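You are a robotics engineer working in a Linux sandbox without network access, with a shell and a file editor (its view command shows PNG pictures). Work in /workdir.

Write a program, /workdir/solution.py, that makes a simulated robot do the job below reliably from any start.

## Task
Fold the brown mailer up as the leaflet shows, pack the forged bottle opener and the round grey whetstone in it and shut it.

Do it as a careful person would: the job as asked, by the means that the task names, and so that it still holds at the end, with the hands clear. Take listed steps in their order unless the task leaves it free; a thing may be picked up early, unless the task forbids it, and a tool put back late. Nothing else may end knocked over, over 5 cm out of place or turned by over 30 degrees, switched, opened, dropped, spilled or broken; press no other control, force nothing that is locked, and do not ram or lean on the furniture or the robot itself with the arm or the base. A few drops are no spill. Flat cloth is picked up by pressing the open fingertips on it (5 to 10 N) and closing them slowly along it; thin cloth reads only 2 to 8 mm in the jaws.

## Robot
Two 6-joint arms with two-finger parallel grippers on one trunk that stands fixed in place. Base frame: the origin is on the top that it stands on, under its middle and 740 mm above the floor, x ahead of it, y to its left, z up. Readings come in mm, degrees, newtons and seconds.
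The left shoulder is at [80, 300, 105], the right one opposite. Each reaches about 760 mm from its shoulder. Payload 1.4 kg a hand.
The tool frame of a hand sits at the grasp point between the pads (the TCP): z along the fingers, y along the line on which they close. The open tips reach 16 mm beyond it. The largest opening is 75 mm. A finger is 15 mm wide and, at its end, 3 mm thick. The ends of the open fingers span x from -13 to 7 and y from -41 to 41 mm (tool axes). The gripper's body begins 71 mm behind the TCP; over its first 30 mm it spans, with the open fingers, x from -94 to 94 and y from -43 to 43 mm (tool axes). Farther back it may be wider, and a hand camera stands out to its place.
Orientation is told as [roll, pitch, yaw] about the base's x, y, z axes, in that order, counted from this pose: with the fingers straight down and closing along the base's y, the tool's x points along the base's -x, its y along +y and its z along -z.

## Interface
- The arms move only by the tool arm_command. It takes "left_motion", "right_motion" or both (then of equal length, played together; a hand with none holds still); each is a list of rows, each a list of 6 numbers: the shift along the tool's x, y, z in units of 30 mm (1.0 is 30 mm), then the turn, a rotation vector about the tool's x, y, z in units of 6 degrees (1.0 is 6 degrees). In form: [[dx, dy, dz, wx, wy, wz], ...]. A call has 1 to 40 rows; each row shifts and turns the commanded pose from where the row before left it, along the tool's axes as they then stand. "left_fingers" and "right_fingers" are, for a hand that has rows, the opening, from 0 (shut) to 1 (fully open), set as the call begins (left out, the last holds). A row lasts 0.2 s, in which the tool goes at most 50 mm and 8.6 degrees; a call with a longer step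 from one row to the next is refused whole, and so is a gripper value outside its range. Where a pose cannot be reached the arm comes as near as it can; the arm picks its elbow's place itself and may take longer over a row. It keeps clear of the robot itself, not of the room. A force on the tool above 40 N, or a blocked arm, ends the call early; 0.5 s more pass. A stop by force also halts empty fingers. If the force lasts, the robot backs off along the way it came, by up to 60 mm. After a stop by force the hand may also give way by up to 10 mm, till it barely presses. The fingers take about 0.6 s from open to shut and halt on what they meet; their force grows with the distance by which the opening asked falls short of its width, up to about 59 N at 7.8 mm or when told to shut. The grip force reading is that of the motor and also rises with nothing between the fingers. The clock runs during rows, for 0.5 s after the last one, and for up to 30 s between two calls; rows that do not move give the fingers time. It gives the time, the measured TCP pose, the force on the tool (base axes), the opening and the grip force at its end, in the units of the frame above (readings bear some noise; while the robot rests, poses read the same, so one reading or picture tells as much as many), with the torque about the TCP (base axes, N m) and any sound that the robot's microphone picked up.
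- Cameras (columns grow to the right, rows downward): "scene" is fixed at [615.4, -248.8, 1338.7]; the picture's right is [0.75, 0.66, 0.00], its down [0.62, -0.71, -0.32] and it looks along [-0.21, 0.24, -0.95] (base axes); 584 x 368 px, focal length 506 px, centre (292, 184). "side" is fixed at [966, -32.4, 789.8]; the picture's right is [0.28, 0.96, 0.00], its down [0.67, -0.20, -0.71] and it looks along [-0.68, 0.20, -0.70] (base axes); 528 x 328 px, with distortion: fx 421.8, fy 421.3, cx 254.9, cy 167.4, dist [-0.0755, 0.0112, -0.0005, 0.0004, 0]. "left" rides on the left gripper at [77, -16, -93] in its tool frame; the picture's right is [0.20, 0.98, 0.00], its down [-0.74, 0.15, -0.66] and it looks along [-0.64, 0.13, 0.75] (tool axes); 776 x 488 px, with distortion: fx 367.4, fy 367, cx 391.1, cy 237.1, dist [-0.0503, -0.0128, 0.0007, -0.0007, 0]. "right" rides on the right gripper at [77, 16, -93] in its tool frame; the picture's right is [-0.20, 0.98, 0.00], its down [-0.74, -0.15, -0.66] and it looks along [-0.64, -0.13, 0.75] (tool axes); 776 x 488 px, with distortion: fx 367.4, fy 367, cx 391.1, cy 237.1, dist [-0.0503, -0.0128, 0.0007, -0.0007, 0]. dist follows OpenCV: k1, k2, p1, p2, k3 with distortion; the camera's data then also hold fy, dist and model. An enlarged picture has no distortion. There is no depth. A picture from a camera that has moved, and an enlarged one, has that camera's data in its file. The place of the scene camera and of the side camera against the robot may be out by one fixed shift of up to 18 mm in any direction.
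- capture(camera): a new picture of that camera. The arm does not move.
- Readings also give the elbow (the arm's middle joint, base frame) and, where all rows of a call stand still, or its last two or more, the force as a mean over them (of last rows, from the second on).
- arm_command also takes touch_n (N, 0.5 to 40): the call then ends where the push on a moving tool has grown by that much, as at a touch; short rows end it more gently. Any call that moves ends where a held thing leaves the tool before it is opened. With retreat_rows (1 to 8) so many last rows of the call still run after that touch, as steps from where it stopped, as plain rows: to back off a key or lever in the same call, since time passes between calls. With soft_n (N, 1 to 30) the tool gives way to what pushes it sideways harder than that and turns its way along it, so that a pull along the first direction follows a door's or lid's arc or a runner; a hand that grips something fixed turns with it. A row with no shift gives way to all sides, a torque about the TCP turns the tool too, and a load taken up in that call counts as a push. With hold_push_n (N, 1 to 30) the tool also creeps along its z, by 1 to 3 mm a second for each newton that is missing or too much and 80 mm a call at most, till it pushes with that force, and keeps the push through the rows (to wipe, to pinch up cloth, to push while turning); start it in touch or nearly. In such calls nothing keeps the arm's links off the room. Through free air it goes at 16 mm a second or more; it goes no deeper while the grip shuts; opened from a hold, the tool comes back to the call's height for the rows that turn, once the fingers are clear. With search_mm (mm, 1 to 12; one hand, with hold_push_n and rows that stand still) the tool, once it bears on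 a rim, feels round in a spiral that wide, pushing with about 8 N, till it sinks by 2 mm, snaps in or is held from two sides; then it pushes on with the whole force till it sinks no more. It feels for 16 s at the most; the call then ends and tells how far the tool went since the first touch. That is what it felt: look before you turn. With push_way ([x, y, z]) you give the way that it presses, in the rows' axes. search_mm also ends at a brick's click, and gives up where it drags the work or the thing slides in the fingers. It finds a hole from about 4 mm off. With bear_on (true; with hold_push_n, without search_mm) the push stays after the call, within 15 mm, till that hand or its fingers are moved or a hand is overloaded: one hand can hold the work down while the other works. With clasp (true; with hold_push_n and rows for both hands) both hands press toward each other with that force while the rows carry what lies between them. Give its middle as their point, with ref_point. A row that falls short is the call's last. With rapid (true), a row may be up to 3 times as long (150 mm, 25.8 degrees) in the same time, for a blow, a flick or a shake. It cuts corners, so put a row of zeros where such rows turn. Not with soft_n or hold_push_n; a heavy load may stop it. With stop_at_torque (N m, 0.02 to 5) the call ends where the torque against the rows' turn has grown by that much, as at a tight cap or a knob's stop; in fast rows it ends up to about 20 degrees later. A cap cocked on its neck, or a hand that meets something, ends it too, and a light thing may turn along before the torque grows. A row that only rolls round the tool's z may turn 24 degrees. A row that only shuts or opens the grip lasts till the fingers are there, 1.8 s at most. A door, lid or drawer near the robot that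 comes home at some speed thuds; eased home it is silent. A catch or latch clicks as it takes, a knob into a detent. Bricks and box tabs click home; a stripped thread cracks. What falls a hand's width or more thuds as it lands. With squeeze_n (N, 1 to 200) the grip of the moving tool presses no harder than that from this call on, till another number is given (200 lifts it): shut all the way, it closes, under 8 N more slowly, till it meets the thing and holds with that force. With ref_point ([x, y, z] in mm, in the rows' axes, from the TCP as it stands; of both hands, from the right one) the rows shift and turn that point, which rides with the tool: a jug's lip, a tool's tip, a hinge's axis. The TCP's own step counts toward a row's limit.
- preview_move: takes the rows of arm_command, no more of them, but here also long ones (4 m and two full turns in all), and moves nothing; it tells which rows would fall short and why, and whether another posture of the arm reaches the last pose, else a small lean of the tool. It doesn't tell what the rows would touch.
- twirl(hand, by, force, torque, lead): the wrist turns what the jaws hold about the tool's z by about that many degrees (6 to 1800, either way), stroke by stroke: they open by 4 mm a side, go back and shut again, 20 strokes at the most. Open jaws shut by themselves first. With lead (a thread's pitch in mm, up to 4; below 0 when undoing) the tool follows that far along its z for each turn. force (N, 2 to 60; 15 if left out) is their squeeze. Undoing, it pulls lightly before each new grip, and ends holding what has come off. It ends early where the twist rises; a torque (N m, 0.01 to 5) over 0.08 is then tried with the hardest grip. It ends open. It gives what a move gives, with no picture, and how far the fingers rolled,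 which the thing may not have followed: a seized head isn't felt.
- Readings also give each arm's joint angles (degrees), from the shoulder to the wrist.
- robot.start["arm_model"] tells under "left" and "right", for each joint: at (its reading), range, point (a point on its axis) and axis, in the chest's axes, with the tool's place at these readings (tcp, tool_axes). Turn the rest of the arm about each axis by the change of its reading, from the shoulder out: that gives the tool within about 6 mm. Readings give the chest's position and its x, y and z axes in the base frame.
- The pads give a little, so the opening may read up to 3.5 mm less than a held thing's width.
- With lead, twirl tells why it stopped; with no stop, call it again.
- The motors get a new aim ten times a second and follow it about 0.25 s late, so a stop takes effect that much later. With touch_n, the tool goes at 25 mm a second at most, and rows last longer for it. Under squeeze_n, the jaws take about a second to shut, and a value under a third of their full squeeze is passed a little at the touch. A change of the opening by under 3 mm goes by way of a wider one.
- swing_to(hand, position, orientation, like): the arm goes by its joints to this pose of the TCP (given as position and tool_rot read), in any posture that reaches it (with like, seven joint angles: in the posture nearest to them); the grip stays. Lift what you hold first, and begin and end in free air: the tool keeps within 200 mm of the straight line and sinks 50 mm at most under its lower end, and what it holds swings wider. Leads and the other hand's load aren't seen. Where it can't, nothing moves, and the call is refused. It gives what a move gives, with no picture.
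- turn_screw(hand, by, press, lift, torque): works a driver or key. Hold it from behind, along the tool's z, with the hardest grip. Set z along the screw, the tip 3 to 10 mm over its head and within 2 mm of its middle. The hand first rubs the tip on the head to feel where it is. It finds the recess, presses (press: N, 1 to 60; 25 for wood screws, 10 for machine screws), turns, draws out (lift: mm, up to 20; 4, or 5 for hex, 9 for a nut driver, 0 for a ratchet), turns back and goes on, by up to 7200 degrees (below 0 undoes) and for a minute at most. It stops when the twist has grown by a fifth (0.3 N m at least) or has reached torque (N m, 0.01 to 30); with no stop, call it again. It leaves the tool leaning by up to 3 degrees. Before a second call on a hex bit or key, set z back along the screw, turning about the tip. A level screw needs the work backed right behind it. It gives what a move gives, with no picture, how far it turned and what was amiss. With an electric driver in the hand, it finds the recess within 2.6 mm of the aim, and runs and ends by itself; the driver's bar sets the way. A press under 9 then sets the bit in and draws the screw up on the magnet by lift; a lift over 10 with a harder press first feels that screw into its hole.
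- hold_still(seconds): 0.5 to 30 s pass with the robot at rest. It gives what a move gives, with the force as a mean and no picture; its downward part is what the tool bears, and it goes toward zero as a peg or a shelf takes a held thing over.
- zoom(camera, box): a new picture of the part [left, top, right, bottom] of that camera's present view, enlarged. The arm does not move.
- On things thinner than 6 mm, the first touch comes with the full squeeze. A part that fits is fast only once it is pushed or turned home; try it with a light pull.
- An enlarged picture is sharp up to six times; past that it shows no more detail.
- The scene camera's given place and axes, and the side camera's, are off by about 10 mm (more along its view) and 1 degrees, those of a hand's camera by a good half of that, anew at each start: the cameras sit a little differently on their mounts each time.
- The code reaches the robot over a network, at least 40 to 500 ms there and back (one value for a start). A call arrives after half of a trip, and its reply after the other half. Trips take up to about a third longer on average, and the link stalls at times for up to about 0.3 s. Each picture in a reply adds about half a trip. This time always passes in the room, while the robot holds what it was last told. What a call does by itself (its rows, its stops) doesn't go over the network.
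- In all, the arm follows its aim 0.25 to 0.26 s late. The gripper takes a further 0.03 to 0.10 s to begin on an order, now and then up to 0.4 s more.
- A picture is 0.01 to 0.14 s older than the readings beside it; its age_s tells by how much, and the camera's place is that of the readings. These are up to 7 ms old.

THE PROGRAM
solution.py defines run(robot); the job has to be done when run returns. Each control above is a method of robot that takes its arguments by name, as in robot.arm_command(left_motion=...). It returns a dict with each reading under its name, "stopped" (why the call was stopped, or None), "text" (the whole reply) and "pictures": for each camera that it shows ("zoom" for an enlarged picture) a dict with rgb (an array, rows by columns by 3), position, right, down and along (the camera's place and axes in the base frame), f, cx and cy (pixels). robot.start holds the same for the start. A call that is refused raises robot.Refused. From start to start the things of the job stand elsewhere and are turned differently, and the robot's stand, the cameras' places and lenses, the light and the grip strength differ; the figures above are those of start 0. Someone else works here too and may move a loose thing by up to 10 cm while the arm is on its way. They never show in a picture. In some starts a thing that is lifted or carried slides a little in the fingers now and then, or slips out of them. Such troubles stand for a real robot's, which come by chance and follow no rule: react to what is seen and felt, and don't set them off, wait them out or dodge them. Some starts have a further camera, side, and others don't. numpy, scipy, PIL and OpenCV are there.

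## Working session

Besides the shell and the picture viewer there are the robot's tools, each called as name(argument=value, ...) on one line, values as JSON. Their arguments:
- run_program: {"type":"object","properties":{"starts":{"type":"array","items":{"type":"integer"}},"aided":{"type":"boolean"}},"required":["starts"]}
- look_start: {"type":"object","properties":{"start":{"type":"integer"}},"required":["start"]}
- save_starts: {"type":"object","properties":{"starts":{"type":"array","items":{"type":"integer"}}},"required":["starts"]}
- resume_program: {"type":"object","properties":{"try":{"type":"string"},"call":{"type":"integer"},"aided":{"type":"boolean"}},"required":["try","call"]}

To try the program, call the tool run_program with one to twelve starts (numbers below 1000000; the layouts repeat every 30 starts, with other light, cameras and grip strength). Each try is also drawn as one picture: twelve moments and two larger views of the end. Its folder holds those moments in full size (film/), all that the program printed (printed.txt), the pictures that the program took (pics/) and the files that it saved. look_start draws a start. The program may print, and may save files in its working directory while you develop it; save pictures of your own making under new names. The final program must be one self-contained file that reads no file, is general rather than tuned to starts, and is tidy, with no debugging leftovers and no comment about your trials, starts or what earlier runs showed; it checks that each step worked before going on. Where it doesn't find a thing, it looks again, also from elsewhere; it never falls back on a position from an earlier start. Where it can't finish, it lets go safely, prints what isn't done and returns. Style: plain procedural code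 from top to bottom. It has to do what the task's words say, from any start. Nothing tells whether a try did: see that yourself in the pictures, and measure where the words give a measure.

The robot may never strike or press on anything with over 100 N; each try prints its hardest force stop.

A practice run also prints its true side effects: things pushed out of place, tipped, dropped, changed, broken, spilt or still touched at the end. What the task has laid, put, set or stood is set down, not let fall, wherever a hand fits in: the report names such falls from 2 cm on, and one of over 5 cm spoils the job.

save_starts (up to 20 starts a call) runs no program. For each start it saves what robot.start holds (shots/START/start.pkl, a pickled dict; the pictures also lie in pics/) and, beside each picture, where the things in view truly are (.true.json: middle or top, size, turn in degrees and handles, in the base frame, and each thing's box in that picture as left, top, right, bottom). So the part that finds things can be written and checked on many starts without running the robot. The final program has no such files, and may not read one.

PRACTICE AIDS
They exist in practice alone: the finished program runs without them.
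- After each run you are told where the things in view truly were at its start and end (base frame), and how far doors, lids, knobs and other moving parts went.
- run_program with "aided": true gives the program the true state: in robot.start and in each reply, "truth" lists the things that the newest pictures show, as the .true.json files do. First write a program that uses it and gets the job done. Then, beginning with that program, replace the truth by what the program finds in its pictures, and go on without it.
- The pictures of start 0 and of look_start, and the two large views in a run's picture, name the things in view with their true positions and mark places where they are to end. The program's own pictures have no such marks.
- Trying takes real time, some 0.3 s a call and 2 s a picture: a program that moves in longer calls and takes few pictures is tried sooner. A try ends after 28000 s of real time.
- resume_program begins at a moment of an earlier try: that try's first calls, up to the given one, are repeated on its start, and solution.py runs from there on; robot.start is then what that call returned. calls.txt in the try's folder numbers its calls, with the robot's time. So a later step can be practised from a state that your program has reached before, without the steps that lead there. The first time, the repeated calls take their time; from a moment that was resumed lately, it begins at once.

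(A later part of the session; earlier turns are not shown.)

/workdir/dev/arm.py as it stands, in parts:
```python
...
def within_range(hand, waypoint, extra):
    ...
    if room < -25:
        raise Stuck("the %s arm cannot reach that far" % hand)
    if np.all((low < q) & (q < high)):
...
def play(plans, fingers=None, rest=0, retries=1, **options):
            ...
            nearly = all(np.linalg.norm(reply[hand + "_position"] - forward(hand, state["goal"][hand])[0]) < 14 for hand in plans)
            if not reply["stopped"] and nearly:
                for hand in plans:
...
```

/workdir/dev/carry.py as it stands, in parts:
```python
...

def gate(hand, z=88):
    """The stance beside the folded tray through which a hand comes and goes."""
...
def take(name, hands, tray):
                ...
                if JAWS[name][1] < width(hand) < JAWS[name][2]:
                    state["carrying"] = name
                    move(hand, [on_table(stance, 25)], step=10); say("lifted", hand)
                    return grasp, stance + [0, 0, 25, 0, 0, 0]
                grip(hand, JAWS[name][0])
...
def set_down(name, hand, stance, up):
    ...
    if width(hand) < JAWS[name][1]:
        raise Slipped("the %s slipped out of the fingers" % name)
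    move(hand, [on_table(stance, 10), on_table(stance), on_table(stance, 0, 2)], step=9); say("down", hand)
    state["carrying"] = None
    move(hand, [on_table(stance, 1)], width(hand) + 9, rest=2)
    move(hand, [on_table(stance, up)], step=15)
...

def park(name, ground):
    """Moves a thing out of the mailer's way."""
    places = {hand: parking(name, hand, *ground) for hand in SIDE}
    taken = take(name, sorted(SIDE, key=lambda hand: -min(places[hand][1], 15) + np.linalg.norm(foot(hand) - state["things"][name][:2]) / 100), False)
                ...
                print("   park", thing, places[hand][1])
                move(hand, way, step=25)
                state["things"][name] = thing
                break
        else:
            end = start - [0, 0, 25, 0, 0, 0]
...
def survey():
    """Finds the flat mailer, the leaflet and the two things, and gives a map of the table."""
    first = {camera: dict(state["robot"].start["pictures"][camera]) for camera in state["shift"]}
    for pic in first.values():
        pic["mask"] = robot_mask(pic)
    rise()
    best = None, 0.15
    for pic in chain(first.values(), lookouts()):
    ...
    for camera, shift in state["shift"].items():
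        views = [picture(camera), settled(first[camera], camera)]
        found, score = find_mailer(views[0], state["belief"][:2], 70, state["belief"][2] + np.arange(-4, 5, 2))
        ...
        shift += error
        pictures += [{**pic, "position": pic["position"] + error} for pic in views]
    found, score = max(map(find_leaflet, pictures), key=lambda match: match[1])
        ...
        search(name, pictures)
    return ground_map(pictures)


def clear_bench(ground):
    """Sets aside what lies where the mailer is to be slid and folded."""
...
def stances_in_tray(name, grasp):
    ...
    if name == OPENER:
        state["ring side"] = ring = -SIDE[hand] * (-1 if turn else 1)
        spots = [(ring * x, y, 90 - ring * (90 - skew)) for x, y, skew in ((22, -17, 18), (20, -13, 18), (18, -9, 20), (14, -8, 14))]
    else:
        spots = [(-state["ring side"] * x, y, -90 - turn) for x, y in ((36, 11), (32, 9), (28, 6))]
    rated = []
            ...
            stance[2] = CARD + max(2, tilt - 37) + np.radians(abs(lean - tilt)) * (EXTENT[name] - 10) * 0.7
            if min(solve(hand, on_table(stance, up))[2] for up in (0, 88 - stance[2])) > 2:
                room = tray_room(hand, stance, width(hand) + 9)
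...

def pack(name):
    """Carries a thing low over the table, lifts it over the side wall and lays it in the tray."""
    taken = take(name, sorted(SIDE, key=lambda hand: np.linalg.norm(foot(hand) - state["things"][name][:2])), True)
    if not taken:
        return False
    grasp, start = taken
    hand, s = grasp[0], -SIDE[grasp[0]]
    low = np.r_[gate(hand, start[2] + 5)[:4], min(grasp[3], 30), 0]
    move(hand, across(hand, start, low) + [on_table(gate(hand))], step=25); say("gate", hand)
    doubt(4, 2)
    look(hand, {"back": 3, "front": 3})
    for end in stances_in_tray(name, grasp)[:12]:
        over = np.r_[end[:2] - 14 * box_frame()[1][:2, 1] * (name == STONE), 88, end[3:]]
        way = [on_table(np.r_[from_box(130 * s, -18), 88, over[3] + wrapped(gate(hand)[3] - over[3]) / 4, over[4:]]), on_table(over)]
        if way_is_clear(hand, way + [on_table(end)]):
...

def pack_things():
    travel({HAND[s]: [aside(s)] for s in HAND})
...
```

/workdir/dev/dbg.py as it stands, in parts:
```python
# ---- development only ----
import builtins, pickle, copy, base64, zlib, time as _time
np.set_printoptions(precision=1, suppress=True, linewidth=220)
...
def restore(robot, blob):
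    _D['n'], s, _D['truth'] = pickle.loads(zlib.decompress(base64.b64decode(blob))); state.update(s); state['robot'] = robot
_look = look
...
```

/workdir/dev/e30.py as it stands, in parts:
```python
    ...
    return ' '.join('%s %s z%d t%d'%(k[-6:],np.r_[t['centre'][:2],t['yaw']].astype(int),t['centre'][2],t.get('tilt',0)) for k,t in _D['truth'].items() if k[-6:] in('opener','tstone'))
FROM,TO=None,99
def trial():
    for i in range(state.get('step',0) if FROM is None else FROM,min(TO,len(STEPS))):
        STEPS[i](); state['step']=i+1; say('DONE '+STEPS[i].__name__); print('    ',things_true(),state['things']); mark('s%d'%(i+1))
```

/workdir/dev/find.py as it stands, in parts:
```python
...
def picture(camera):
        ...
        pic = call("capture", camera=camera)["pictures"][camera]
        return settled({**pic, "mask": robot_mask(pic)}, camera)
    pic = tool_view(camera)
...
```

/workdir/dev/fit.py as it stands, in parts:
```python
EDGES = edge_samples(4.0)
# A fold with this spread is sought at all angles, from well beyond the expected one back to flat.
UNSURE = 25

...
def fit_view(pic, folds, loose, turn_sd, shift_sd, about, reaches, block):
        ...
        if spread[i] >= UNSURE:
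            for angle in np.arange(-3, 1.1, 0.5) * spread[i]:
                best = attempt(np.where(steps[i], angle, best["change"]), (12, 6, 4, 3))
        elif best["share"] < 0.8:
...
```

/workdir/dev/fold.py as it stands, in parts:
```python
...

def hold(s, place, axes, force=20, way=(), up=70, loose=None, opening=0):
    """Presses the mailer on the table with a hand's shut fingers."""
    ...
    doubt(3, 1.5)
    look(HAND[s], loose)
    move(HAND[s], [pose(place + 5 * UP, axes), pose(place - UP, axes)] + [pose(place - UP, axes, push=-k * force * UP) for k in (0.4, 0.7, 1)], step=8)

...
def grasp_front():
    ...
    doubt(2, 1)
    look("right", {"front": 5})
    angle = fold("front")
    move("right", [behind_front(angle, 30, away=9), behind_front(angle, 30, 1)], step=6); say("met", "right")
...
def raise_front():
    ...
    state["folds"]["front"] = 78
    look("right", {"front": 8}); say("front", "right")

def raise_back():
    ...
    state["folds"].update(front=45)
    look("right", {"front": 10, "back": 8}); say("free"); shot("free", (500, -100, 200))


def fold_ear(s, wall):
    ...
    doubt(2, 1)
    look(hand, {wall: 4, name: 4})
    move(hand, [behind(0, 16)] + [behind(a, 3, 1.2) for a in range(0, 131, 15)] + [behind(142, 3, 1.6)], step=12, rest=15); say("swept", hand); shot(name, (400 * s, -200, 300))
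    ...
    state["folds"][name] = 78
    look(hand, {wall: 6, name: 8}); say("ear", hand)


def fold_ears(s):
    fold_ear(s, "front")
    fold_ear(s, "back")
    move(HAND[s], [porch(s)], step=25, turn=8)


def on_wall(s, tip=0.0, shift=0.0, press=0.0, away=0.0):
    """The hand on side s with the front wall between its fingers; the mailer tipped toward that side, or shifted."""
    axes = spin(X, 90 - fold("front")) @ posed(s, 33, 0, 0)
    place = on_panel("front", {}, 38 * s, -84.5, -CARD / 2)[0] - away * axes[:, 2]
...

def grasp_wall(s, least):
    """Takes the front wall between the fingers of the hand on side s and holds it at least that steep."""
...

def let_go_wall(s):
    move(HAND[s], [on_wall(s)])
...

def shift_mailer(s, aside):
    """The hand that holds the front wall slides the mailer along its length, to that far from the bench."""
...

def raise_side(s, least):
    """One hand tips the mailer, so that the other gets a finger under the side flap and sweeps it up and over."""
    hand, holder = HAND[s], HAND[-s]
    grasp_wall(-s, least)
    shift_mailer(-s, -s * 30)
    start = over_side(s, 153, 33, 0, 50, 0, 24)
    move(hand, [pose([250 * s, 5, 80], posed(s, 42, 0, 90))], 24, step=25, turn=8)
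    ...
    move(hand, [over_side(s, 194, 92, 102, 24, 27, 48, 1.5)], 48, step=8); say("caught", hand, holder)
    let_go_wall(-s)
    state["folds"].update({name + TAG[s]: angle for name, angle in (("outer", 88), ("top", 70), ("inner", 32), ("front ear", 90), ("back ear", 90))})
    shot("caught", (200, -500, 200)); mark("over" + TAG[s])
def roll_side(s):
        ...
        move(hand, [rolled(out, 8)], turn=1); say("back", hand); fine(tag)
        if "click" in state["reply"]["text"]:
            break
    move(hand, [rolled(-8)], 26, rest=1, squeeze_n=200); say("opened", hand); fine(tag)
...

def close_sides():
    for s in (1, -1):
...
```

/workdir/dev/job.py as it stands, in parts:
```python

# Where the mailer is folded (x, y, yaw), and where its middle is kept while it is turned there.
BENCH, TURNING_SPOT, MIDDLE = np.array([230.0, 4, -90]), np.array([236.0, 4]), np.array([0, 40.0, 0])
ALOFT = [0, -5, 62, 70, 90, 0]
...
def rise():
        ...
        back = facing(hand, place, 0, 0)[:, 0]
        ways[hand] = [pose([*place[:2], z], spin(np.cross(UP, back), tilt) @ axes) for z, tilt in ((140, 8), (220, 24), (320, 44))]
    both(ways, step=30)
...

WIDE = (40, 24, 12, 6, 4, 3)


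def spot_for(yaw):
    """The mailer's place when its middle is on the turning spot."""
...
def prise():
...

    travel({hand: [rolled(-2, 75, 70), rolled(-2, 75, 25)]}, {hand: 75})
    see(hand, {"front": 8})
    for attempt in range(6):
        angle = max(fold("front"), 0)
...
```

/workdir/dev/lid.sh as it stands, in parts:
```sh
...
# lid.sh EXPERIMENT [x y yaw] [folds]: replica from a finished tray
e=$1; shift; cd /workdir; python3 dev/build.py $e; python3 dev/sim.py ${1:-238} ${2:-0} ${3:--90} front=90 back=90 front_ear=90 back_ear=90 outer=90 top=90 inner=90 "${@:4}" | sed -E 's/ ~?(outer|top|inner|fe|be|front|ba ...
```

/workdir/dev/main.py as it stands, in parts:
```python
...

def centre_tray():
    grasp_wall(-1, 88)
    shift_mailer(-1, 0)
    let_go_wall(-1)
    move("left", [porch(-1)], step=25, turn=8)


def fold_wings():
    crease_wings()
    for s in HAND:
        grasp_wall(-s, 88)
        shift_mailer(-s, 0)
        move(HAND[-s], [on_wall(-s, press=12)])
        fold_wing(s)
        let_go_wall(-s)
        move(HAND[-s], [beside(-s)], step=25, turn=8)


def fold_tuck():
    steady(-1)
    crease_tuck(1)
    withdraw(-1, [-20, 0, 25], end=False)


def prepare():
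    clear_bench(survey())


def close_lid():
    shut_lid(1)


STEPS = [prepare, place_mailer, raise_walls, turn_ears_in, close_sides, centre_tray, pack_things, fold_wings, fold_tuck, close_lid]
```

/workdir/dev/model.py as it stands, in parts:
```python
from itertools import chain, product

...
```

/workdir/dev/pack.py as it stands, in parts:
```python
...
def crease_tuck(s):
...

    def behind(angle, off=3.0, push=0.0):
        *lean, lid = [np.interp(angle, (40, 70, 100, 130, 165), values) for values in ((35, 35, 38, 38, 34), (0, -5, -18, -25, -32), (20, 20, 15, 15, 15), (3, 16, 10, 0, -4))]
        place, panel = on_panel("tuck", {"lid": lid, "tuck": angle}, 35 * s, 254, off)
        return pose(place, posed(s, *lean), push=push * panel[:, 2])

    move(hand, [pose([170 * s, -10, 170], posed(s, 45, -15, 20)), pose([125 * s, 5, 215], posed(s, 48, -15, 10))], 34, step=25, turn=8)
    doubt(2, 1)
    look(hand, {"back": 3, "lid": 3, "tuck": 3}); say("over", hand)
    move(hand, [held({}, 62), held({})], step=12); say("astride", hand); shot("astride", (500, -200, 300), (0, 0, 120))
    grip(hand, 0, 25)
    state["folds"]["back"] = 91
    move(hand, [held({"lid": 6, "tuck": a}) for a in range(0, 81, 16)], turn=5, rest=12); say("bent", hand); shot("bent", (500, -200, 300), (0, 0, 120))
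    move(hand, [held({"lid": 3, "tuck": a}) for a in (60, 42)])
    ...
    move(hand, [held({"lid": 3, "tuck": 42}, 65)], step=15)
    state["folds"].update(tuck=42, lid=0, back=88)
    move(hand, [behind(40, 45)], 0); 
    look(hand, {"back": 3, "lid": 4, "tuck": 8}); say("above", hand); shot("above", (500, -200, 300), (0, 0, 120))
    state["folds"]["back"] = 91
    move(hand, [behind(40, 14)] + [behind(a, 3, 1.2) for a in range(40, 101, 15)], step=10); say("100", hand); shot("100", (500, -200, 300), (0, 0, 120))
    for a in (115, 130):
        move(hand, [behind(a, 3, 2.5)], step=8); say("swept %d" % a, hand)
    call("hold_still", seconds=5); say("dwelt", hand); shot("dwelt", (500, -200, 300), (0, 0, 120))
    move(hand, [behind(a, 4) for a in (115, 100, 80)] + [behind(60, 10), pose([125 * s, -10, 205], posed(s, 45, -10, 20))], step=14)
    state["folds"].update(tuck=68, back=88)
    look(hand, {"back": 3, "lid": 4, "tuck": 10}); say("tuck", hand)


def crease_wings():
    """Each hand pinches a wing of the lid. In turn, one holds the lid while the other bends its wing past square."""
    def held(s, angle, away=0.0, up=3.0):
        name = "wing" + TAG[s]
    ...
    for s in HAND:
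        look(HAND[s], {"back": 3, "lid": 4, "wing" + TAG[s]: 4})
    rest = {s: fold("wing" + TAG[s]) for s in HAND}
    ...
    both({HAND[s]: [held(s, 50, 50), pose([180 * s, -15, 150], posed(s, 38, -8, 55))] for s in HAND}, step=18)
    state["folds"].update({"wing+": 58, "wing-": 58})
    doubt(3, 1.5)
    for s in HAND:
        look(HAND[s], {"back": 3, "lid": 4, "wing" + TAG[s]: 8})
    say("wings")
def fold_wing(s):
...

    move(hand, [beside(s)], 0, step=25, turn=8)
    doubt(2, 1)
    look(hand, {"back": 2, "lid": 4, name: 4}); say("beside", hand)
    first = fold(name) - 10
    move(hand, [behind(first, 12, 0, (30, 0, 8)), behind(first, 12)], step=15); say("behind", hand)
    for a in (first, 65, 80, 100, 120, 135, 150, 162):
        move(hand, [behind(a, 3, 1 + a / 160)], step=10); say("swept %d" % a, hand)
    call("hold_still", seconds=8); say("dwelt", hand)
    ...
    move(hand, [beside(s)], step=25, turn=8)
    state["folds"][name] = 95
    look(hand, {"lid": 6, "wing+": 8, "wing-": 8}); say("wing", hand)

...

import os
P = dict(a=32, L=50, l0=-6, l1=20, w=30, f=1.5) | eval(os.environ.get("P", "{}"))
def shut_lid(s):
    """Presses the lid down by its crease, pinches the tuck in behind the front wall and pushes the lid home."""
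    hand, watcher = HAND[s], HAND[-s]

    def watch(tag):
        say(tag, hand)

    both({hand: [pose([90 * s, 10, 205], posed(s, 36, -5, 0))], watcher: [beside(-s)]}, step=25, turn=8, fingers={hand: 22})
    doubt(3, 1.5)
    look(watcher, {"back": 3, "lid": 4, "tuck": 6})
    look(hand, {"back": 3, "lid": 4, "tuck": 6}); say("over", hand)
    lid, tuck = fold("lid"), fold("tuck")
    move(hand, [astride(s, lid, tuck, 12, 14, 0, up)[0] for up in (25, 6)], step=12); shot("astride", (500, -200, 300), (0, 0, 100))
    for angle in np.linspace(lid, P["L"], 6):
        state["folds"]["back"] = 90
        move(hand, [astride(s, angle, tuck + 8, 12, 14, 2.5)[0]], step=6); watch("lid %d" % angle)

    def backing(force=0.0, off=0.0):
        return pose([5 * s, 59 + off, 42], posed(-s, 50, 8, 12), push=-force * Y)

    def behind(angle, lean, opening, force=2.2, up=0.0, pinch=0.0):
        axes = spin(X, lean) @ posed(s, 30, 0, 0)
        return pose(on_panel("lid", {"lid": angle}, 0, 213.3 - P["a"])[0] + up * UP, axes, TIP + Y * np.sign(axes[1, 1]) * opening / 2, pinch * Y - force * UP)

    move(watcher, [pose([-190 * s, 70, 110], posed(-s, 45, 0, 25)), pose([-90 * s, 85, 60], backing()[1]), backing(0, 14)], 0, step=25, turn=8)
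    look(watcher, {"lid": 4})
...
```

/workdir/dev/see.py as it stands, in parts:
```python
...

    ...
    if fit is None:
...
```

```bash
cd /workdir; cat > tmp/b.py <<'E'
exec(open('/workdir/tmp/ed.py').read())
sub('fit.py','''            for angle in np.arange(-3, 1.1, 0.5) * spread[i]:
                best = attempt(np.where(steps[i], angle, best["change"]), (12, 6, 4, 3))''','''            for angle in np.arange(0, 100, 12) - folds.get(list(loose)[i - 6], 0):
                best = attempt(np.where(steps[i], angle, best["change"]), (12, 6, 4, 3))''')
sub('fit.py','''# A fold with this spread is sought at all angles, from well beyond the expected one back to flat.
UNSURE = 25''','''# A fold with this spread is sought at all angles from flat to square.
UNSURE = 40
WIDE = (40, 24, 12, 6, 4, 3)''')
sub('job.py','''WIDE = (40, 24, 12, 6, 4, 3)


''','')
func('see.py','see','''
def see(hand, loose=None):
    """Looks; where the mailer isn't as expected, looks again with more doubt."""
    fit = look(hand, loose)
    if fit is None:
        doubt(15, 5)
        fit = look(hand, {name: 2 * spread for name, spread in (loose or {}).items()}, WIDE)
    if fit is None:
        raise Stuck("the mailer does not look as it should")


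def confirm(hand, name, least, loose):
    """Checks that a panel stays folded at least that far."""
    see(hand, {**loose, name: UNSURE})
    if fold(name) < least:
        raise Stuck("the %s stands at only %.0f degrees" % (PLAIN.get(name, name.rstrip("+-")), fold(name)))
''')
sub('see.py','''(PLAIN.get(name, name.rstrip("+-")), fold(name))''','''(name.rstrip("+-") + " panel", fold(name))''')
sub('see.py','''raise Stuck("the %s stands at only %.0f degrees" % (name.rstrip("+-") + " panel", fold(name)))''','''raise Stuck("the %s panel stands at only %.0f degrees" % (name.rstrip("+-"), fold(name)))''')
sub('arm.py','''            if not reply["stopped"] and nearly:''','''            if "touch_n" in options or not reply["stopped"] and nearly:''')
# job
sub('job.py','''# Where the mailer is folded (x, y, yaw), and where its middle is kept while it is turned there.
BENCH, TURNING_SPOT, MIDDLE = np.array([230.0, 4, -90]), np.array([236.0, 4]), np.array([0, 40.0, 0])''',
'''# The mailer's place (x, y, yaw) while it is flat and once its walls are up, and where its middle stays while it is turned.
BENCH, STAND = np.array([230.0, 4, -90]), np.array([252.0, 4, -90])
TURNING_SPOT, MIDDLE = np.array([236.0, 4]), np.array([0, 40.0, 0])''')
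sub('job.py','''        ways[hand] = [pose([*place[:2], z], spin(np.cross(UP, back), tilt) @ axes) for z, tilt in ((140, 8), (220, 24), (320, 44))]''',
'''        stations = [(z, spin(np.cross(UP, back), tilt) @ axes) for z, tilt in ((140, 8), (220, 24), (320, 44))]
        ways[hand] = [pose([*place[:2], z], leaned) for z, leaned in stations if place[2] < 200]''')
sub('job.py','''    travel({hand: [rolled(-2, 75, 70), rolled(-2, 75, 25)]}, {hand: 75})
    see(hand, {"front": 8})
    for attempt''','''    if fold("front") >= 19:
        return
    swing({"left": [ALOFT]})
    travel({hand: [rolled(-2, 75, 70), rolled(-2, 75, 25)]}, {hand: 75})
    see(hand, {"front": 8})
    for attempt''')
sub('job.py','force=20, way=()','force=16, way=()')
sub('job.py','''    look(HAND[s], loose)
    move(HAND[s], [pose(place + 5''','''    look(HAND[s], loose)
    move(HAND[s], [pose(place + 5''')
# fold
sub('fold.py','''    look("right", {"front": 5})
    angle = fold("front")''','''    see("right", {"front": 5})
    angle = fold("front")''')
sub('fold.py','''    look("right", {"front": 8}); say("front", "right")''','''    confirm("right", "front", 58, {}); say("front", "right")''')
sub('fold.py','''    look("right", {"front": 10, "back": 8}); say("free"); shot("free", (500, -100, 200))
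''','''    confirm("right", "back", 55, {"front": 10}); say("free"); shot("free", (500, -100, 200))


def raise_walls():
    travel({HAND[s]: [porch(s)] for s in HAND}, {"left": 0})
    if fold("back") < 55:
        hold(-1, [0, 25, CARD], posed(-1, 34, 12, 0))
        grasp_front()
        raise_back()
    else:
        hold(-1, [-60, 22, CARD], posed(-1, 30, -3, 0), up=90)
    raise_front()
    withdraw(-1, [-20, 0, 70])
    move("right", [porch(1)], step=25, turn=8)
''')
sub('fold.py','''    look(hand, {wall: 4, name: 4})''','''    see(hand, {wall: 4, name: 4})''')
sub('fold.py','''    look(hand, {wall: 6, name: 8}); say("ear", hand)''','''    confirm(hand, name, 62, {wall: 6}); say("ear", hand)''')
func('fold.py','fold_ears','''
def fold_ears(s):
    hold(-s, [-12 * s, 0, CARD], posed(-s, 32, -4, 0), up=90)
    for wall in ("front", "back"):
        if fold(wall + " ear" + TAG[s]) < 62:
            fold_ear(s, wall)
    move(HAND[s], [porch(s)], step=25, turn=8)
    withdraw(-s, [-35 * s, 0, 85])
''')
func('fold.py','on_wall','''
def on_wall(s, tip=0.0, press=0.0, away=0.0):
    """The hand on side s with the front wall between its fingers, and the mailer tipped toward that side."""
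    axes = spin(X, 90 - fold("front")) @ posed(s, 33, 0, 0)
    place = on_panel("front", {}, 38 * s, -84.5, -CARD / 2)[0] - away * axes[:, 2]
    edge, turn = X * 99 * s, spin(s * Y, tip)
    return pose(edge + turn @ (place - edge), turn @ axes, push=-press * UP)
''')
func('fold.py','grasp_wall','''
def grasp_wall(s, least, aside=0):
    """The hand on side s takes the front wall, holds it at least that steep, and slides the mailer
    to its stand, or that far along its length from there."""
    hand = HAND[s]
    move(hand, [pose([110 * s, -60, 120], posed(s, 30, -8, 10)), on_wall(s, away=58)], 36, step=25, turn=8)
    doubt(3, 1.5)
    see(hand, {"front": 8})
    move(hand, [on_wall(s)], step=10)
    grip(hand, 0); say("holding", hand)
    if not 1 < width(hand) < 8:
        raise Stuck("the front wall is not between the fingers")
    state["folds"]["front"] = max(fold("front"), least)
    state["belief"][:3] = STAND - [0, aside, 0]
    move(hand, [on_wall(s, press=1)], step=10, turn=3)
    follow(hand, on_wall(s)[0][0])
    doubt(4, 2)
''')
func('fold.py','let_go_wall','''
def let_go_wall(s, *angles):
    """Takes the strain off the front wall, lets it back to these angles and opens the fingers."""
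    for state["folds"]["front"] in (fold("front"), *angles):
        move(HAND[s], [on_wall(s)])
    grip(HAND[s], 20)
    move(HAND[s], [on_wall(s, away=60)], step=15)
''')
sub('fold.py','''    for state["folds"]["front"] in (fold("front"), *angles):
        move(HAND[s], [on_wall(s)])
''','''    for angle in (fold("front"), *angles):
        state["folds"]["front"] = angle
        move(HAND[s], [on_wall(s)], rest=1)
''')
func('fold.py','shift_mailer','')
sub('fold.py','''    grasp_wall(-s, least)
    shift_mailer(-s, -s * 30)
''','''    grasp_wall(-s, 77 if s == 1 else 83, -s * 30)
''')
sub('fold.py','def raise_side(s, least):','def raise_side(s):')
sub('fold.py','''    let_go_wall(-s)
    state''','''    let_go_wall(-s, 83)
    state''')
sub('fold.py','''        if "click" in state["reply"]["text"]:
            break''','''        if state["clicks"] > 1:
            break''')
func('fold.py','close_sides','''
def close_side(s):
    """Folds a side flap up, over the ears and down, till its two tabs click into the floor."""
    state["clicks"] = 0
    if fold("outer" + TAG[s]) > 82:
        return
    raise_side(s)
    kept = state["belief"][:3].copy()
    if s == 1:
        press_ears(-s)
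    else:
        hold(-s, [-95 * s, -18, 62], posed(-s, 43, -16, 90), 12, up=50)
    state["belief"][:3] = kept
    mark("pressed" + TAG[s])
    roll_side(s)
    withdraw(s, [15 * s, -10, 40])
    withdraw(-s, [-10 * s, 0, 40])
    doubt(5, 2)
    see(HAND[s], {"front": 6, "back": 6}); say("side"); shot("side", (0, -500, 300)); fine(TAG[s])
    if not state["clicks"]:
        raise Stuck("the side wall's tabs did not click")
''')
# carry
sub('carry.py','''def gate(hand, z=88):''','''def gate(hand, z=96):''')
sub('carry.py','''                    state["carrying"] = name
                    move(hand, [on_table(stance, 25)], step=10); say("lifted", hand)
                    return grasp, stance + [0, 0, 25, 0, 0, 0]''','''                    state["carrying"] = name, hand
                    late = (from_box(*hand_pose(hand)[0][:2]) - stance[:2]) @ heading_to(found[2]) * (name == OPENER)
                    move(hand, [on_table(stance, 25)], step=10); say("lifted %.0f" % late, hand)
                    return (hand, grasp[1] + late, *grasp[2:]), stance + [0, 0, 25, 0, 0, 0]''')
sub('carry.py','''        raise Slipped("the''','''        raise Stuck("the''')
sub('carry.py','''    state["carrying"] = None
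    move(hand, [on_table(stance, 1)]''','''    state["carrying"], state["things"][name][:2] = None, stance[:2]
    move(hand, [on_table(stance, 1)]''')
sub('carry.py','''                move(hand, way, step=25)
                state["things"][name] = thing
''','''                state["things"][name] = thing
                move(hand, way, step=25)
''')
sub('carry.py','''def park(name, ground):''','''def park(name):''')
sub('carry.py','''parking(name, hand, *ground)''','''parking(name, hand, *state["ground"])''')
sub('carry.py','''    """Finds the flat mailer, the leaflet and the two things, and gives a map of the table."""
    first = {camera: dict(state["robot"].start["pictures"][camera]) for camera in state["shift"]}
    for pic in first.values():
        pic["mask"] = robot_mask(pic)
    rise()
''','''    """Finds the flat mailer, the leaflet and the two things, and maps the table."""
    first = {camera: picture(camera) for camera in state["shift"]}
    rise()
''')
sub('carry.py','''        views = [picture(camera), settled(first[camera], camera)]''','''        views = [picture(camera), {**first[camera]}]
        views[1]["position"] = views[0]["position"]''')
sub('carry.py','''        views = [picture(camera), {**first[camera]}]
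        views[1]["position"] = views[0]["position"]
        found, score = find_mailer(views[0], state''','''        now = picture(camera)
        found, score = find_mailer(now, state''')
sub('carry.py','''        pictures += [{**pic, "position": pic["position"] + error} for pic in views]''','''        pictures += [{**pic, "position": now["position"] + error} for pic in (now, first[camera])]''')
func('find.py','settled','')
sub('find.py','''        return settled({**pic, "mask": robot_mask(pic)}, camera)''','''        return {**pic, "mask": robot_mask(pic), "position": pic["position"] + state["shift"][camera]}''')
sub('carry.py','''    return ground_map(pictures)''','''    state["ground"] = ground_map(pictures)''')
func('carry.py','clear_bench','''
def clear_away(name):
    """Sets a thing aside if it lies where the mailer is to be slid and folded."""
    for _ in range(6):
        if name not in state["things"]:
            search(name)
        if not in_the_way(name):
            return
        park(name)
    raise Stuck("the %s is still in the way" % name)
''')
sub('carry.py','((22, -17, 18), (20, -13, 18), (18, -9, 20), (14, -8, 14))','((14, -17, 16), (13, -13, 17), (12, -9, 19), (10, -8, 14))')
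sub('carry.py','((36, 11), (32, 9), (28, 6))','((42, 11), (37, 9), (31, 6))')
sub('carry.py','''for up in (0, 88 - stance[2])) > 2''','''for up in (0, 96 - stance[2])) > 2''')
func('carry.py','pack','''
def carry_in(name, grasp, start):
    """Carries a thing low over the table, lifts it over the side wall and lays it in the tray."""
    hand, s = grasp[0], -SIDE[grasp[0]]
    low = np.r_[gate(hand, start[2] + 5)[:4], min(grasp[3], 30), 0]
    move(hand, across(hand, start, low) + [on_table(gate(hand))], step=25); say("gate", hand)
    doubt(3, 1.5)
    look(hand, {"back": 3, "front": 3})
    for end in stances_in_tray(name, grasp)[:12]:
        height = 96 + 1.5 * max(abs(lean - grasp[3]) for lean in (end[4], gate(hand)[4])) * EXTENT[name] / 67
        over = np.r_[end[:2] - 14 * box_frame()[1][:2, 1] * (name == STONE), height, end[3:]]
        side = np.r_[from_box(130 * s, -18), height, over[3] + wrapped(gate(hand)[3] - over[3]) / 4, over[4:]]
        way = [on_table(stance) for stance in (gate(hand, height), side, over)]
        if way_is_clear(hand, way + [on_table(end)]):
            break
    else:
        raise Stuck("the %s cannot be brought into the tray" % name)
    move(hand, way, step=18); say("over", hand); shot("over")
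    end[:2] += np.clip(over[:2] - from_box(*hand_pose(hand)[0][:2]), -10, 10) * 0.7
    move(hand, [on_table(end, 45)], step=15); say("in", hand)
    set_down(name, hand, end, 45); shot("down")
    move(hand, way[::-1], step=25)
    travel({hand: [aside(s)]})
    before = state["belief"][:2].copy()
    doubt(3, 1.5)
    see(hand, {"back": 3, "lid": 3})
    if np.linalg.norm(state["belief"][:2] - before) > 20:
        raise Stuck("the tray was pushed aside")
''')
func('carry.py','pack_things','''
def pack(name):
    travel({HAND[s]: [aside(s)] for s in HAND})
    for _ in range(6):
        if name not in state["things"]:
            search(name)
        place = state["things"][name][:2]
        if np.all(np.abs(to_box([*place, 0])[:2]) < [80, 45]):
            return
        taken = take(name, sorted(SIDE, key=lambda hand: np.linalg.norm(foot(hand) - place)), True)
        if taken:
            carry_in(name, *taken)
    raise Stuck("the %s could not be picked up" % name)
''')
sub('carry.py','''        state["ring side"] = ring =''','''        state["ring side"] = ring =''')
sub('see.py','''    state["not at"] = {OPENER: [], STONE: []}''','''    state["not at"], state["ring side"] = {OPENER: [], STONE: []}, 1''')
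# pack
sub('pack.py','''    def behind(angle, off=3.0, push=0.0):
        *lean, lid = [np.interp(angle, (40, 70, 100, 130, 165), values) for values in ((35, 35, 38, 38, 34), (0, -5, -18, -25, -32), (20, 20, 15, 15, 15), (3, 16, 10, 0, -4))]
        place, panel = on_panel("tuck", {"lid": lid, "tuck": angle}, 35 * s, 254, off)
        return pose(place, posed(s, *lean), push=push * panel[:, 2])

''','''    def behind(angle, off, back, lid, push):
        place, panel = on_panel("tuck", {"lid": lid, "tuck": angle}, 35 * s, 255, off)
        return pose(place, posed(s, 37, back, 17), push=push * panel[:, 2])

    steady(-s)
''')
s=open('/workdir/dev/pack.py').read(); i=s.index('    state["folds"].update(tuck=42'); j=s.index('def crease_wings')
open('/workdir/dev/pack.py','w').write(s[:i]+'''    state["folds"].update(tuck=42, lid=0, back=88)
    move(hand, [behind(40, 45, 0, 3, 0)], 0)
    look(hand, {"back": 3, "lid": 4, "tuck": 8}); say("above", hand); shot("above", (500, -200, 300), (0, 0, 120))
    state["folds"]["back"] = 91
    for row in ((40, 14, 0, 3, 0), (40, 3, 0, 3, 0.5), (55, 3, -2, 12, 1.5), (70, 3, -5, 17, 2.5), (85, 3, -11, 16, 3), (100, 3, -18, 12, 3.5), (115, 3, -22, 6, 3.5), (128, 3, -25, 0, 3.5)):
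        move(hand, [behind(*row)], step=8); say("swept %d" % row[0], hand)
    call("hold_still", seconds=5); say("dwelt", hand); shot("dwelt", (500, -200, 300), (0, 0, 120))
    place, axes = hand_pose(hand)
    move(hand, [pose(place - 60 * axes[:, 2], axes), pose([125 * s, -10, 205], posed(s, 45, -10, 20))], step=12)
    state["folds"].update(tuck=68, back=90); say("off", hand)
    withdraw(-s, [-20 * s, 0, 25], beside(-s), end=False)
    doubt(3, 1.5)
    confirm(HAND[-s], "tuck", 58, {"back": 3, "lid": 4}); say("tuck", hand)


'''+s[j:])
sub('pack.py','''    look(hand, {"back": 3, "lid": 3, "tuck": 3}); say("over", hand)
    move(hand, [held({}, 62), held({})], step=12)''','''    see(hand, {"back": 3, "lid": 3, "tuck": 3}); say("over", hand)
    move(hand, [held({}, 62), held({})], step=12)''')
sub('pack.py','''for a in range(0, 81, 16)], turn=5''','''for a in np.linspace(fold("tuck"), 80, 6)], turn=5''')
sub('pack.py','''        look(HAND[s], {"back": 3, "lid": 4, "wing" + TAG[s]: 4})''','''        see(HAND[s], {"back": 3, "lid": 4, "wing" + TAG[s]: 4})''')
sub('pack.py','''        look(HAND[s], {"back": 3, "lid": 4, "wing" + TAG[s]: 8})''','''        confirm(HAND[s], "wing" + TAG[s], 28, {"back": 3, "lid": 4})''')
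sub('pack.py','''    state["folds"].update({"wing+": 58, "wing-": 58})''','''    state["folds"].update({"wing+": 46, "wing-": 46})''')
sub('pack.py','''    move(hand, [beside(s)], 0, step=25, turn=8)
    doubt(2, 1)
    look(hand, {"back": 2, "lid": 4, name: 4}); say("beside", hand)
    first = fold(name) - 10''','''    grasp_wall(-s, 88)
    move(HAND[-s], [on_wall(-s, press=12)])
    move(hand, [beside(s)], 0, step=25, turn=8)
    see(hand, {"back": 2, "lid": 4, name: 4}); say("beside", hand)
    first = min(fold(name) - 10, 55)''')
sub('pack.py','''    for a in (first, 65, 80, 100, 120, 135, 150, 162):
        move(hand, [behind(a, 3, 1 + a / 160)], step=10); say("swept %d" % a, hand)''','''    for a in (first, 65, 80, 100, 120, 135, 150, 162):
        move(hand, [behind(a, 3, 1 + a / 160)], step=10)''')
sub('pack.py','''    state["folds"][name] = 95
    look(hand, {"lid": 6, "wing+": 8, "wing-": 8}); say("wing", hand)''','''    state["folds"][name] = 90
    confirm(hand, name, 75, {"lid": 6}); say("wing", hand)
    let_go_wall(-s)
    move(HAND[-s], [beside(-s)], step=25, turn=8)''')
sub('pack.py','''import os
P = dict(a=32, L=50, l0=-6, l1=20, w=30, f=1.5) | eval(os.environ.get("P", "{}"))
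''','')
func('pack.py','shut_lid','''
def shut_lid(s):
    """Presses the lid down by its crease, pinches the tuck in behind the front wall and pushes the lid home.
    The other hand backs the tray meanwhile."""
    hand, helper = HAND[s], HAND[-s]

    def backing(force=0.0, off=0.0):
        return pose([5 * s, 59 + off, 42], posed(-s, 50, 8, 12), push=-force * Y)

    def behind(angle, lean, opening, force=2.2, up=0.0, pinch=0.0):
        axes, place = spin(X, lean) @ posed(s, 30, 0, 0), on_panel("lid", {"lid": angle}, 0, 181.3)[0]
        return pose(place + up * UP, axes, TIP + Y * np.sign(axes[1, 1]) * opening / 2, pinch * Y - force * UP)

    both({hand: [pose([90 * s, 10, 205], posed(s, 36, -5, 0))], helper: [beside(-s)]}, step=25, turn=8, fingers={hand: 22})
    doubt(3, 1.5)
    for watcher in (helper, hand):
        see(watcher, {"back": 3, "lid": 4, "tuck": 6})
    lid, tuck = fold("lid"), fold("tuck"); say("over", hand)
    move(hand, [astride(s, lid, tuck, 0, up) for up in (25, 6)], step=12); shot("astride", (500, -200, 300), (0, 0, 100))
    state["folds"]["back"] = 90
    for angle in np.linspace(lid, 50, 6):
        move(hand, [astride(s, angle, tuck + 8, 2.5)], step=6)
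    way = [pose([-190 * s, 70, 110], posed(-s, 45, 0, 25)), pose([-90 * s, 85, 60], backing()[1]), backing(0, 14)]; say("half", hand)
    move(helper, way, 0, step=25, turn=8)
    move(helper, [backing()], step=5); say("backed", helper)
    move(hand, [behind(50, -6, 72, up=8)], 72, rest=1)
    move(hand, [behind(50, -6, 72)], step=5); say("wide", hand); shot("wide", (500, -200, 300), (0, 0, 100))
    for t in (0.3, 0.5, 0.7, 0.85, 1):
        ways = {hand: [behind(50, 26 * t - 6, 72 - 42 * t, pinch=1.5 * t)], helper: [backing(1.5 * t)]}
        both(ways, fingers={hand: 72 - 42 * t}, rest=1, squeeze_n=15); say("pinch", hand)
    for angle in (58, 65, 72):
        move(hand, [behind(angle, 20, 30, pinch=1.5)], step=5); say("lid %d" % angle, hand)
    both({hand: [behind(72, 20, 70, 3)], helper: [backing(0, 3)]}, fingers={hand: 70}, rest=2, squeeze_n=200); say("opened", hand)
    move(helper, way[::-1] + [beside(-s)], step=25, turn=8)
    for angle, force in ((78, 3), (84, 3), (90, 3), (90, 6)):
        move(hand, [behind(angle, 20, 70, force)], step=5); say("lid %d %d" % (angle, force), hand)
    call("hold_still", seconds=10); shot("shut", (500, -200, 300), (0, 0, 100))
    withdraw(s, [10 * s, 0, 60], beside(s), end=False)
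    state["folds"].update(lid=90, tuck=90)
    call("hold_still", seconds=10)
    doubt(3, 1.5)
    confirm(helper, "lid", 84, {}); say("free", hand)
''')
func('pack.py','astride','''
def astride(s, lid, tuck, force=0.0, up=0.0):
    """The hand on side s with one fingertip on the lid and one on the tuck, close to their crease."""
    folds = {"lid": lid, "tuck": tuck}
    rear, front = on_panel("lid", folds, 0, 201.3)[0], on_panel("tuck", folds, 0, 227.3)[0]
    lean = np.clip(np.degrees(np.arctan2(*(rear - front)[:0:-1])), -8, 20)
    axes, opening = spin(X, lean) @ posed(s, 28, 0, 0), np.linalg.norm(rear - front)
    return pose(front + up * UP, axes, TIP - Y * np.sign(axes[1, 1]) * opening / 2, -force * UP)
''')
open('/workdir/dev/main.py','w').write('''

def centre_tray():
    grasp_wall(-1, 88)
    let_go_wall(-1)
    move("left", [porch(-1)], step=25, turn=8)


def let_go():
    """Sets down what is carried, opens the fingers, draws the hands back along them and raises the arms."""
    if state["carrying"]:
        (name, hand), state["carrying"] = state["carrying"], None
        place, axes = hand_pose(hand)
        state["things"][name][:2] = from_box(*place[:2])
        if width(hand) > JAWS[name][1]:
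            with suppress(Stuck):
                move(hand, [pose([*place[:2], 0], axes)], step=5, touch_n=10)
    for s, hand in HAND.items():
        place, axes = hand_pose(hand)
        with suppress(Stuck):
            move(hand, [pose(place, axes)])
        with suppress(Stuck):
            grip(hand, width(hand) + 14)
            if place[2] < 230:
                move(hand, [pose(place - 60 * axes[:, 2] + up * UP, axes) for up in (0, 25)], step=15)
        with suppress(Stuck):
            if fold("back") > 30 and np.linalg.norm(place[:2]) < 230:
                move(hand, [aside(s)], step=25, turn=8)
    swing({hand: [ALOFT] for hand in SIDE}, dict.fromkeys(SIDE, 40))


def find_again(unsure):
    """Finds the mailer anew from above, and with the hands' cameras how these panels stand."""
    for camera in state["shift"]:
        found, score = find_mailer(picture(camera), state["belief"][:2], 180, state["belief"][2] + np.arange(-42, 43, 3))
        print("   again", camera, found, score)
        if score > 0.25:
            state["belief"][:3] = found
            break
    doubt(10, 4)
    if state["folds"]:
        travel({HAND[s]: [aside(s), beside(s)] for s in HAND})
        loose = {"front": 6, "back": 6, **dict.fromkeys(unsure, UNSURE)}
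        if not any([look(hand, loose, WIDE) for hand in SIDE]):
            raise Stuck("the mailer does not look as it should")


def attempt(step, arguments, unsure):
    """Does a step. Where it goes wrong, frees the hands, takes a new look and tries again."""
    for again in range(4):
        try:
            if again:
                find_again(unsure)
            step(*arguments)
            return True
        except Stuck as trouble:
            print("Trouble: %s." % trouble); say("RETRY")
            with suppress(Stuck):
                let_go()
    return False


# What is done, by which function with which arguments, and the panels that it folds.
STEPS = [
    ("find the things", survey, [], []),
    ("set the bottle opener aside", clear_away, [OPENER], []),
    ("set the whetstone aside", clear_away, [STONE], []),
    ("slide the mailer into place", place_mailer, [], []),
    ("lift the front wall", prise, [], ["front"]),
    ("raise the front and back walls", raise_walls, [], ["back", "front"]),
    ("turn the right ears in", fold_ears, [1], ["front ear+", "back ear+"]),
    ("turn the left ears in", fold_ears, [-1], ["front ear-", "back ear-"]),
    ("lock the right side wall", close_side, [1], ["outer+", "top+", "inner+"]),
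    ("lock the left side wall", close_side, [-1], ["outer-", "top-", "inner-"]),
    ("set the tray straight", centre_tray, [], []),
    ("pack the bottle opener", pack, [OPENER], []),
    ("pack the whetstone", pack, [STONE], []),
    ("crease the lid's wings", crease_wings, [], ["wing+", "wing-"]),
    ("fold the right wing in", fold_wing, [1], ["wing+"]),
    ("fold the left wing in", fold_wing, [-1], ["wing-"]),
    ("fold the tuck", crease_tuck, [1], ["tuck"]),
    ("shut the lid", shut_lid, [1], ["lid", "tuck"]),
]


def run(robot):
    begin(robot)
    for i, (_, *step) in enumerate(STEPS):
        if not attempt(*step):
            print("Not done: %s." % "; ".join(text for text, *_ in STEPS[i:]))
            return
    with suppress(Stuck):
        travel({HAND[s]: [aside(s)] for s in HAND})
    print("The mailer is folded, packed and shut.")
''')
sub('model.py','from itertools import','from contextlib import suppress\nfrom itertools import')
open('/workdir/dev/e30.py','w').write('''FROM,TO=None,99
def trial():
    for i in range(state.get('step',0) if FROM is None else FROM,min(TO,len(STEPS))):
        ok=attempt(*STEPS[i][1:])
        if not ok: print('Not done:',STEPS[i][0]); return
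        state['step']=i+1; say('DONE '+STEPS[i][0]); print('    ',things_true(),state['things']); mark('s%d'%(i+1))
''')
open('/workdir/dev/e33.py','w').write('''def trial():
    state['belief'][:3]=SIM.box()[0]; state['folds']=SIM.folds(); travel({HAND[s]:[porch(s) if state['folds']['outer+']<80 or os.environ['S'][:2] in('10','11') else beside(s)] for s in HAND})
    state['leaflet']=np.array([9e3,0,0])
    if 'T' in os.environ:
        o,w=eval(os.environ['T']); SIM.put('opener',*o); SIM.put('stone',*w); state['things']={n:SIM.thing(n)[0] for n in JAWS}
    if 'STAND' in os.environ: STAND[0]=float(os.environ['STAND'])
    for i in eval(os.environ['S']+','): STEPS[i][1](*STEPS[i][2]); say('DONE '+STEPS[i][0])
    if 'T' in os.environ: print([(to_box([*SIM.thing(n)[0][:2],SIM.thing(n)[1]]),round(wrapped(SIM.thing(n)[0][2]+90))) for n in JAWS])
''')
sub('dbg.py','import builtins,','import os, builtins,')
sub('sim.py',"G['print']('   SIM click',t)","G['print']('   SIM click',t); G['state']['clicks']+=2")
sub('sim.py',"def capture(s,camera): s.run(.2); return {'text':''}","def capture(s,camera): s.run(.2); return {'text':''}")
sub('sim.py',"def look(h,loose=None,**k):","def look(h,loose=None,*a,**k):")
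E
python3 tmp/b.py && for mu in 0.3 0.55; do S=16 MU=$mu MT=.27 dev/lid.sh e33 245 0 -90 wing=92 | sed -E 's/ wing.=[0-9]+//g; s/#[0-9]+ t[0-9]+//'; done
```

```text
Traceback (most recent call last):
  File "/workdir/tmp/b.py", line 50, in <module>
    sub('job.py','force=20, way=()','force=16, way=()')
    ~~~^^^^^^^^^^^^^^^^^^^^^^^^^^^^^^^^^^^^^^^^^^^^^^^^
  File "<string>", line 3, in sub
AssertionError: ('job.py', 'force=20, way=()')
```

```bash
cd /workdir; python3 - <<'E'
s=open('/workdir/tmp/b.py').read(); i=s.index("sub('job.py','force=20"); j=s.index('# fold\n')
open('/workdir/tmp/c.py','w').write("exec(open('/workdir/tmp/ed.py').read())\nsub('fold.py','force=20, way=()','force=16, way=()')\n"+s[j:])
E
python3 tmp/c.py && for mu in 0.3 0.55; do S=16 MU=$mu MT=.27 dev/lid.sh e33 245 0 -90 wing=92 | sed -E 's/ wing.=[0-9]+//g; s/#[0-9]+ t[0-9]+//'; done
```

```text
over  R [125   5 215] w34 off [0 0 0] | box [245   0 -90] 2 0 ~wing+=89 ~wing-=89
astride  R [ 45  52 182] w34 off [0 0 0] | box [245   0 -89] 2 0
bent  R [ 45  19 162] w3 off [ 0 -1  0] | box [246   0 -89] 2 0 lid=9 tuck=78
above  R [ 35  60 224] w0 off [0 0 0] | box [245   0 -89] 2 0 ~tuck=39 ~wing+=86 ~wing-=86
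swept 40  R [ 35  27 203] w0 off [0 0 0] | box [245   0 -89] 2 0 tuck=39
swept 40  R [ 35  18 196] w0 off [0 0 0] | box [245   0 -89] 2 0 lid=4 tuck=41
swept 55  R [ 35  -9 179] w0 off [ 0 -1  0] | box [245   0 -89] 2 0 lid=14 tuck=52
swept 70  R [ 35 -25 163] w0 off [ 0 -3  0] | box [245   0 -89] 2 0 lid=22 tuck=62
swept 85  R [ 35 -25 154] w0 off [ 0 -5  0] | box [245   0 -89] 2 0 lid=23 tuck=74
swept 100  R [ 35 -15 148] w0 off [ 0 -4  1] | box [246   0 -89] 2 0 lid=20 tuck=91
swept 115  R [ 34   1 146] w0 off [-1 -1  3] | box [246   0 -89] 2 0 lid=12 tuck=109
swept 128  R [ 34  18 146] w0 off [-1  3  6] | box [247   0 -88] 2 0 lid=4 tuck=122
dwelt  R [ 33  19 144] w0 off [-2  4  5] | box [248   0 -88] 2 0 lid=4 tuck=123
off  R [125 -10 205] w0 off [0 0 0] | box [248   0 -88] 2 0 lid=8 tuck=74
tuck  R [125 -16 205] w0 off [0 0 0] | box [248   0 -88] 2 0 ~lid=8 ~tuck=71 ~wing+=85 ~wing-=85
DONE fold the tuck  | box [248   0 -88] 2 0 ~lid=8 ~tuck=71 ~wing+=85 ~wing-=85
 sim 59 s, real 4 s
over  R [124   5 215] w34 off [0 0 0] | box [245  -1 -90] 2 0 ~wing+=89 ~wing-=89
astride  R [ 45  52 182] w34 off [0 0 0] | box [245  -1 -90] 2 0
bent  R [ 45  19 162] w3 off [0 0 0] | box [246   0 -89] 2 0 lid=9 tuck=78
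above  R [ 35  60 224] w0 off [0 0 0] | box [246  -1 -89] 2 0 ~tuck=39 ~wing+=86 ~wing-=86
swept 40  R [ 35  27 203] w0 off [0 0 0] | box [246  -1 -89] 2 0 tuck=39
swept 40  R [ 35  18 196] w0 off [ 0 -1  1] | box [246  -1 -89] 2 0 lid=4 tuck=42
swept 55  R [ 35 -10 180] w0 off [ 0 -1  0] | box [246  -1 -89] 2 0 lid=14 tuck=53
swept 70  R [ 35 -25 163] w0 off [ 0 -3  0] | box [246  -1 -89] 2 0 lid=21 tuck=63
swept 85  R [ 35 -25 154] w0 off [ 0 -5  0] | box [246  -1 -89] 2 0 lid=22 tuck=76
swept 100  R [ 35 -15 148] w0 off [ 0 -4  0] | box [246  -1 -89] 2 0 lid=18 tuck=93
swept 115  R [ 34   1 145] w0 off [-1 -1  2] | box [247   0 -89] 2 0 lid=11 tuck=110
swept 128  R [ 34  17 144] w0 off [-1  2  5] | box [247   0 -88] 2 0 lid=4 tuck=122
dwelt  R [ 34  18 143] w0 off [-1  4  3] | box [249   0 -88] 2 0 lid=4 tuck=124
off  R [125 -10 205] w0 off [0 0 0] | box [249   0 -88] 2 0 lid=7 tuck=74
tuck  R [125 -16 205] w0 off [0 0 0] | box [249   0 -88] 2 0 ~lid=7 ~tuck=71 ~wing+=85 ~wing-=85
DONE fold the tuck  | box [249   0 -88] 2 0 ~lid=7 ~tuck=71 ~wing+=85 ~wing-=85
 sim 59 s, real 4 s
```

```bash
cd /workdir; sed -i "s/state.update(s); state\['robot'\] = robot/state.update({'clicks': 0, **s}); state['robot'] = robot/" dev/dbg.py; python3 dev/build.py e33; for st in 252 268; do echo "=== $st"; STAND=$st S=8,9,10 MU=0.55 MT=.27 python3 dev/sim.py 235 4 -90 front=74 back=76 front_ear=83 back_ear=83 | grep -E "SIM|RANGE|DONE|Stuck|Error" | sed -E 's/ ~?(outer|top|inner|fe|be|front|back).?=[-0-9]+//g' | cut -c1-150 | uniq | head -24;  STAND=$st T="(560,400,200),(650,330,0)" S=10,11,12,13,14,15,16,17 MU=0.55 MT=.27 dev/lid.sh e33 235 0 -90 | grep -E "SIM|RANGE|DONE|Stuck|Error|array|tray" | cut -c1-170; done
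```

```text
=== 252
   SIM HIT {'right rail/inner+': 0.2}
   SIM HIT {'right rail/inner+': 1.5}
   SIM SELF 10 right wmotor/left wmotor
   SIM SELF 7 right wmotor/left wmotor
   SIM SELF 11 right wmotor/left wmotor
   SIM SELF 13 right wmotor/left wmotor
   SIM SELF 6 right wmotor/left wmotor
Stuck: the side wall's tabs did not click
DONE set the tray straight #10 t20 | box [250   2 -90] 2 0
   tray [[  9.9   2.5 243.9  16.6   5.   75.3  25.   -8. ]
   SIM HIT {'left wrist motor/tuck': 2.6}
   SIM HIT {'left wrist motor/tuck': 0.2}
   SIM HIT {'left wrist motor/tuck': 0.1}
DONE pack the bottle opener #30 t60 | box [249   3 -90] 2 0
   tray [[  -6.     6.   262.   -34.1    5.4 -180.5   30.     8. ]
   SIM HIT {'left rail/tuck': 0.1}
   SIM HIT {'left rail/tuck': 0.1, 'left rail/lid': 0.8}
   SIM HIT {'left rail/lid': 0.8}
   SIM HIT {'left rail/lid': 0.3}
DONE pack the whetstone #50 t102 | box [249   3 -90] 2 0
DONE crease the lid's wings #64 t141 | box [252   1 -90] 2 0 ~wing+=47 ~wing-=48
DONE fold the right wing in #89 t190 | box [254  10 -88] 2 0 wing+=89 wing-=53
DONE fold the left wing in #114 t238 | box [257  -3 -91] 2 0 wing+=84 wing-=85
DONE fold the tuck #139 t294 | box [259  -4 -91] 2 0 ~lid=7 ~tuck=72 ~wing+=84 ~wing-=81
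DONE shut the lid #171 t368 | box [246  -3 -91] 2 0 ~lid=88 ~tuck=92 ~wing+=89 ~wing-=89
[(array([-15.4,  25.8,  11.6]), 178), (array([21.9,  5.2, 11.6]), 97)]
=== 268
   SIM HIT {'right rail/inner+': 0.2}
   SIM HIT {'right rail/inner+': 1.5}
   SIM SELF 7 right wmotor/left wmotor
   SIM SELF 11 right wmotor/left wmotor
   SIM SELF 13 right wmotor/left wmotor
   SIM SELF 14 right wmotor/left wmotor
   SIM SELF 10 right wmotor/left wmotor
Stuck: the side wall's tabs did not click
DONE set the tray straight #10 t20 | box [266   3 -90] 2 0
   tray [[ 12.6   1.8 259.8  16.8   5.   75.3  25.   -8. ]
   SIM HIT {'left wrist motor/tuck': 2.6}
   SIM HIT {'left wrist motor/tuck': 0.3}
   SIM HIT {'left wrist motor/tuck': 0.5}
DONE pack the bottle opener #30 t60 | box [265   3 -90] 2 0
   tray [[  -6.     6.   278.1  -34.     5.4 -180.6   30.     8. ]
   SIM HIT {'left rail/tuck': 0.1}
   SIM HIT {'left rail/tuck': 0.1, 'left rail/lid': 0.7}
   SIM HIT {'left rail/lid': 0.8}
   SIM HIT {'left rail/lid': 0.2}
DONE pack the whetstone #50 t102 | box [265   3 -90] 2 0
DONE crease the lid's wings #64 t141 | box [268   1 -91] 2 0 ~wing+=47 ~wing-=48
DONE fold the right wing in #89 t190 | box [271  10 -88] 2 0 wing+=89 wing-=53
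DONE fold the left wing in #114 t238 | box [273  -3 -91] 2 0 wing+=84 wing-=85
DONE fold the tuck #139 t294 | box [275  -4 -91] 2 0 ~lid=7 ~tuck=72 ~wing+=84 ~wing-=81
DONE shut the lid #171 t367 | box [267  -3 -91] 2 0 ~lid=88 ~tuck=92 ~wing+=89 ~wing-=89
[(array([-14.4,  25. ,  11.6]), 179), (array([17. , 10.2, 11.6]), 74)]
```

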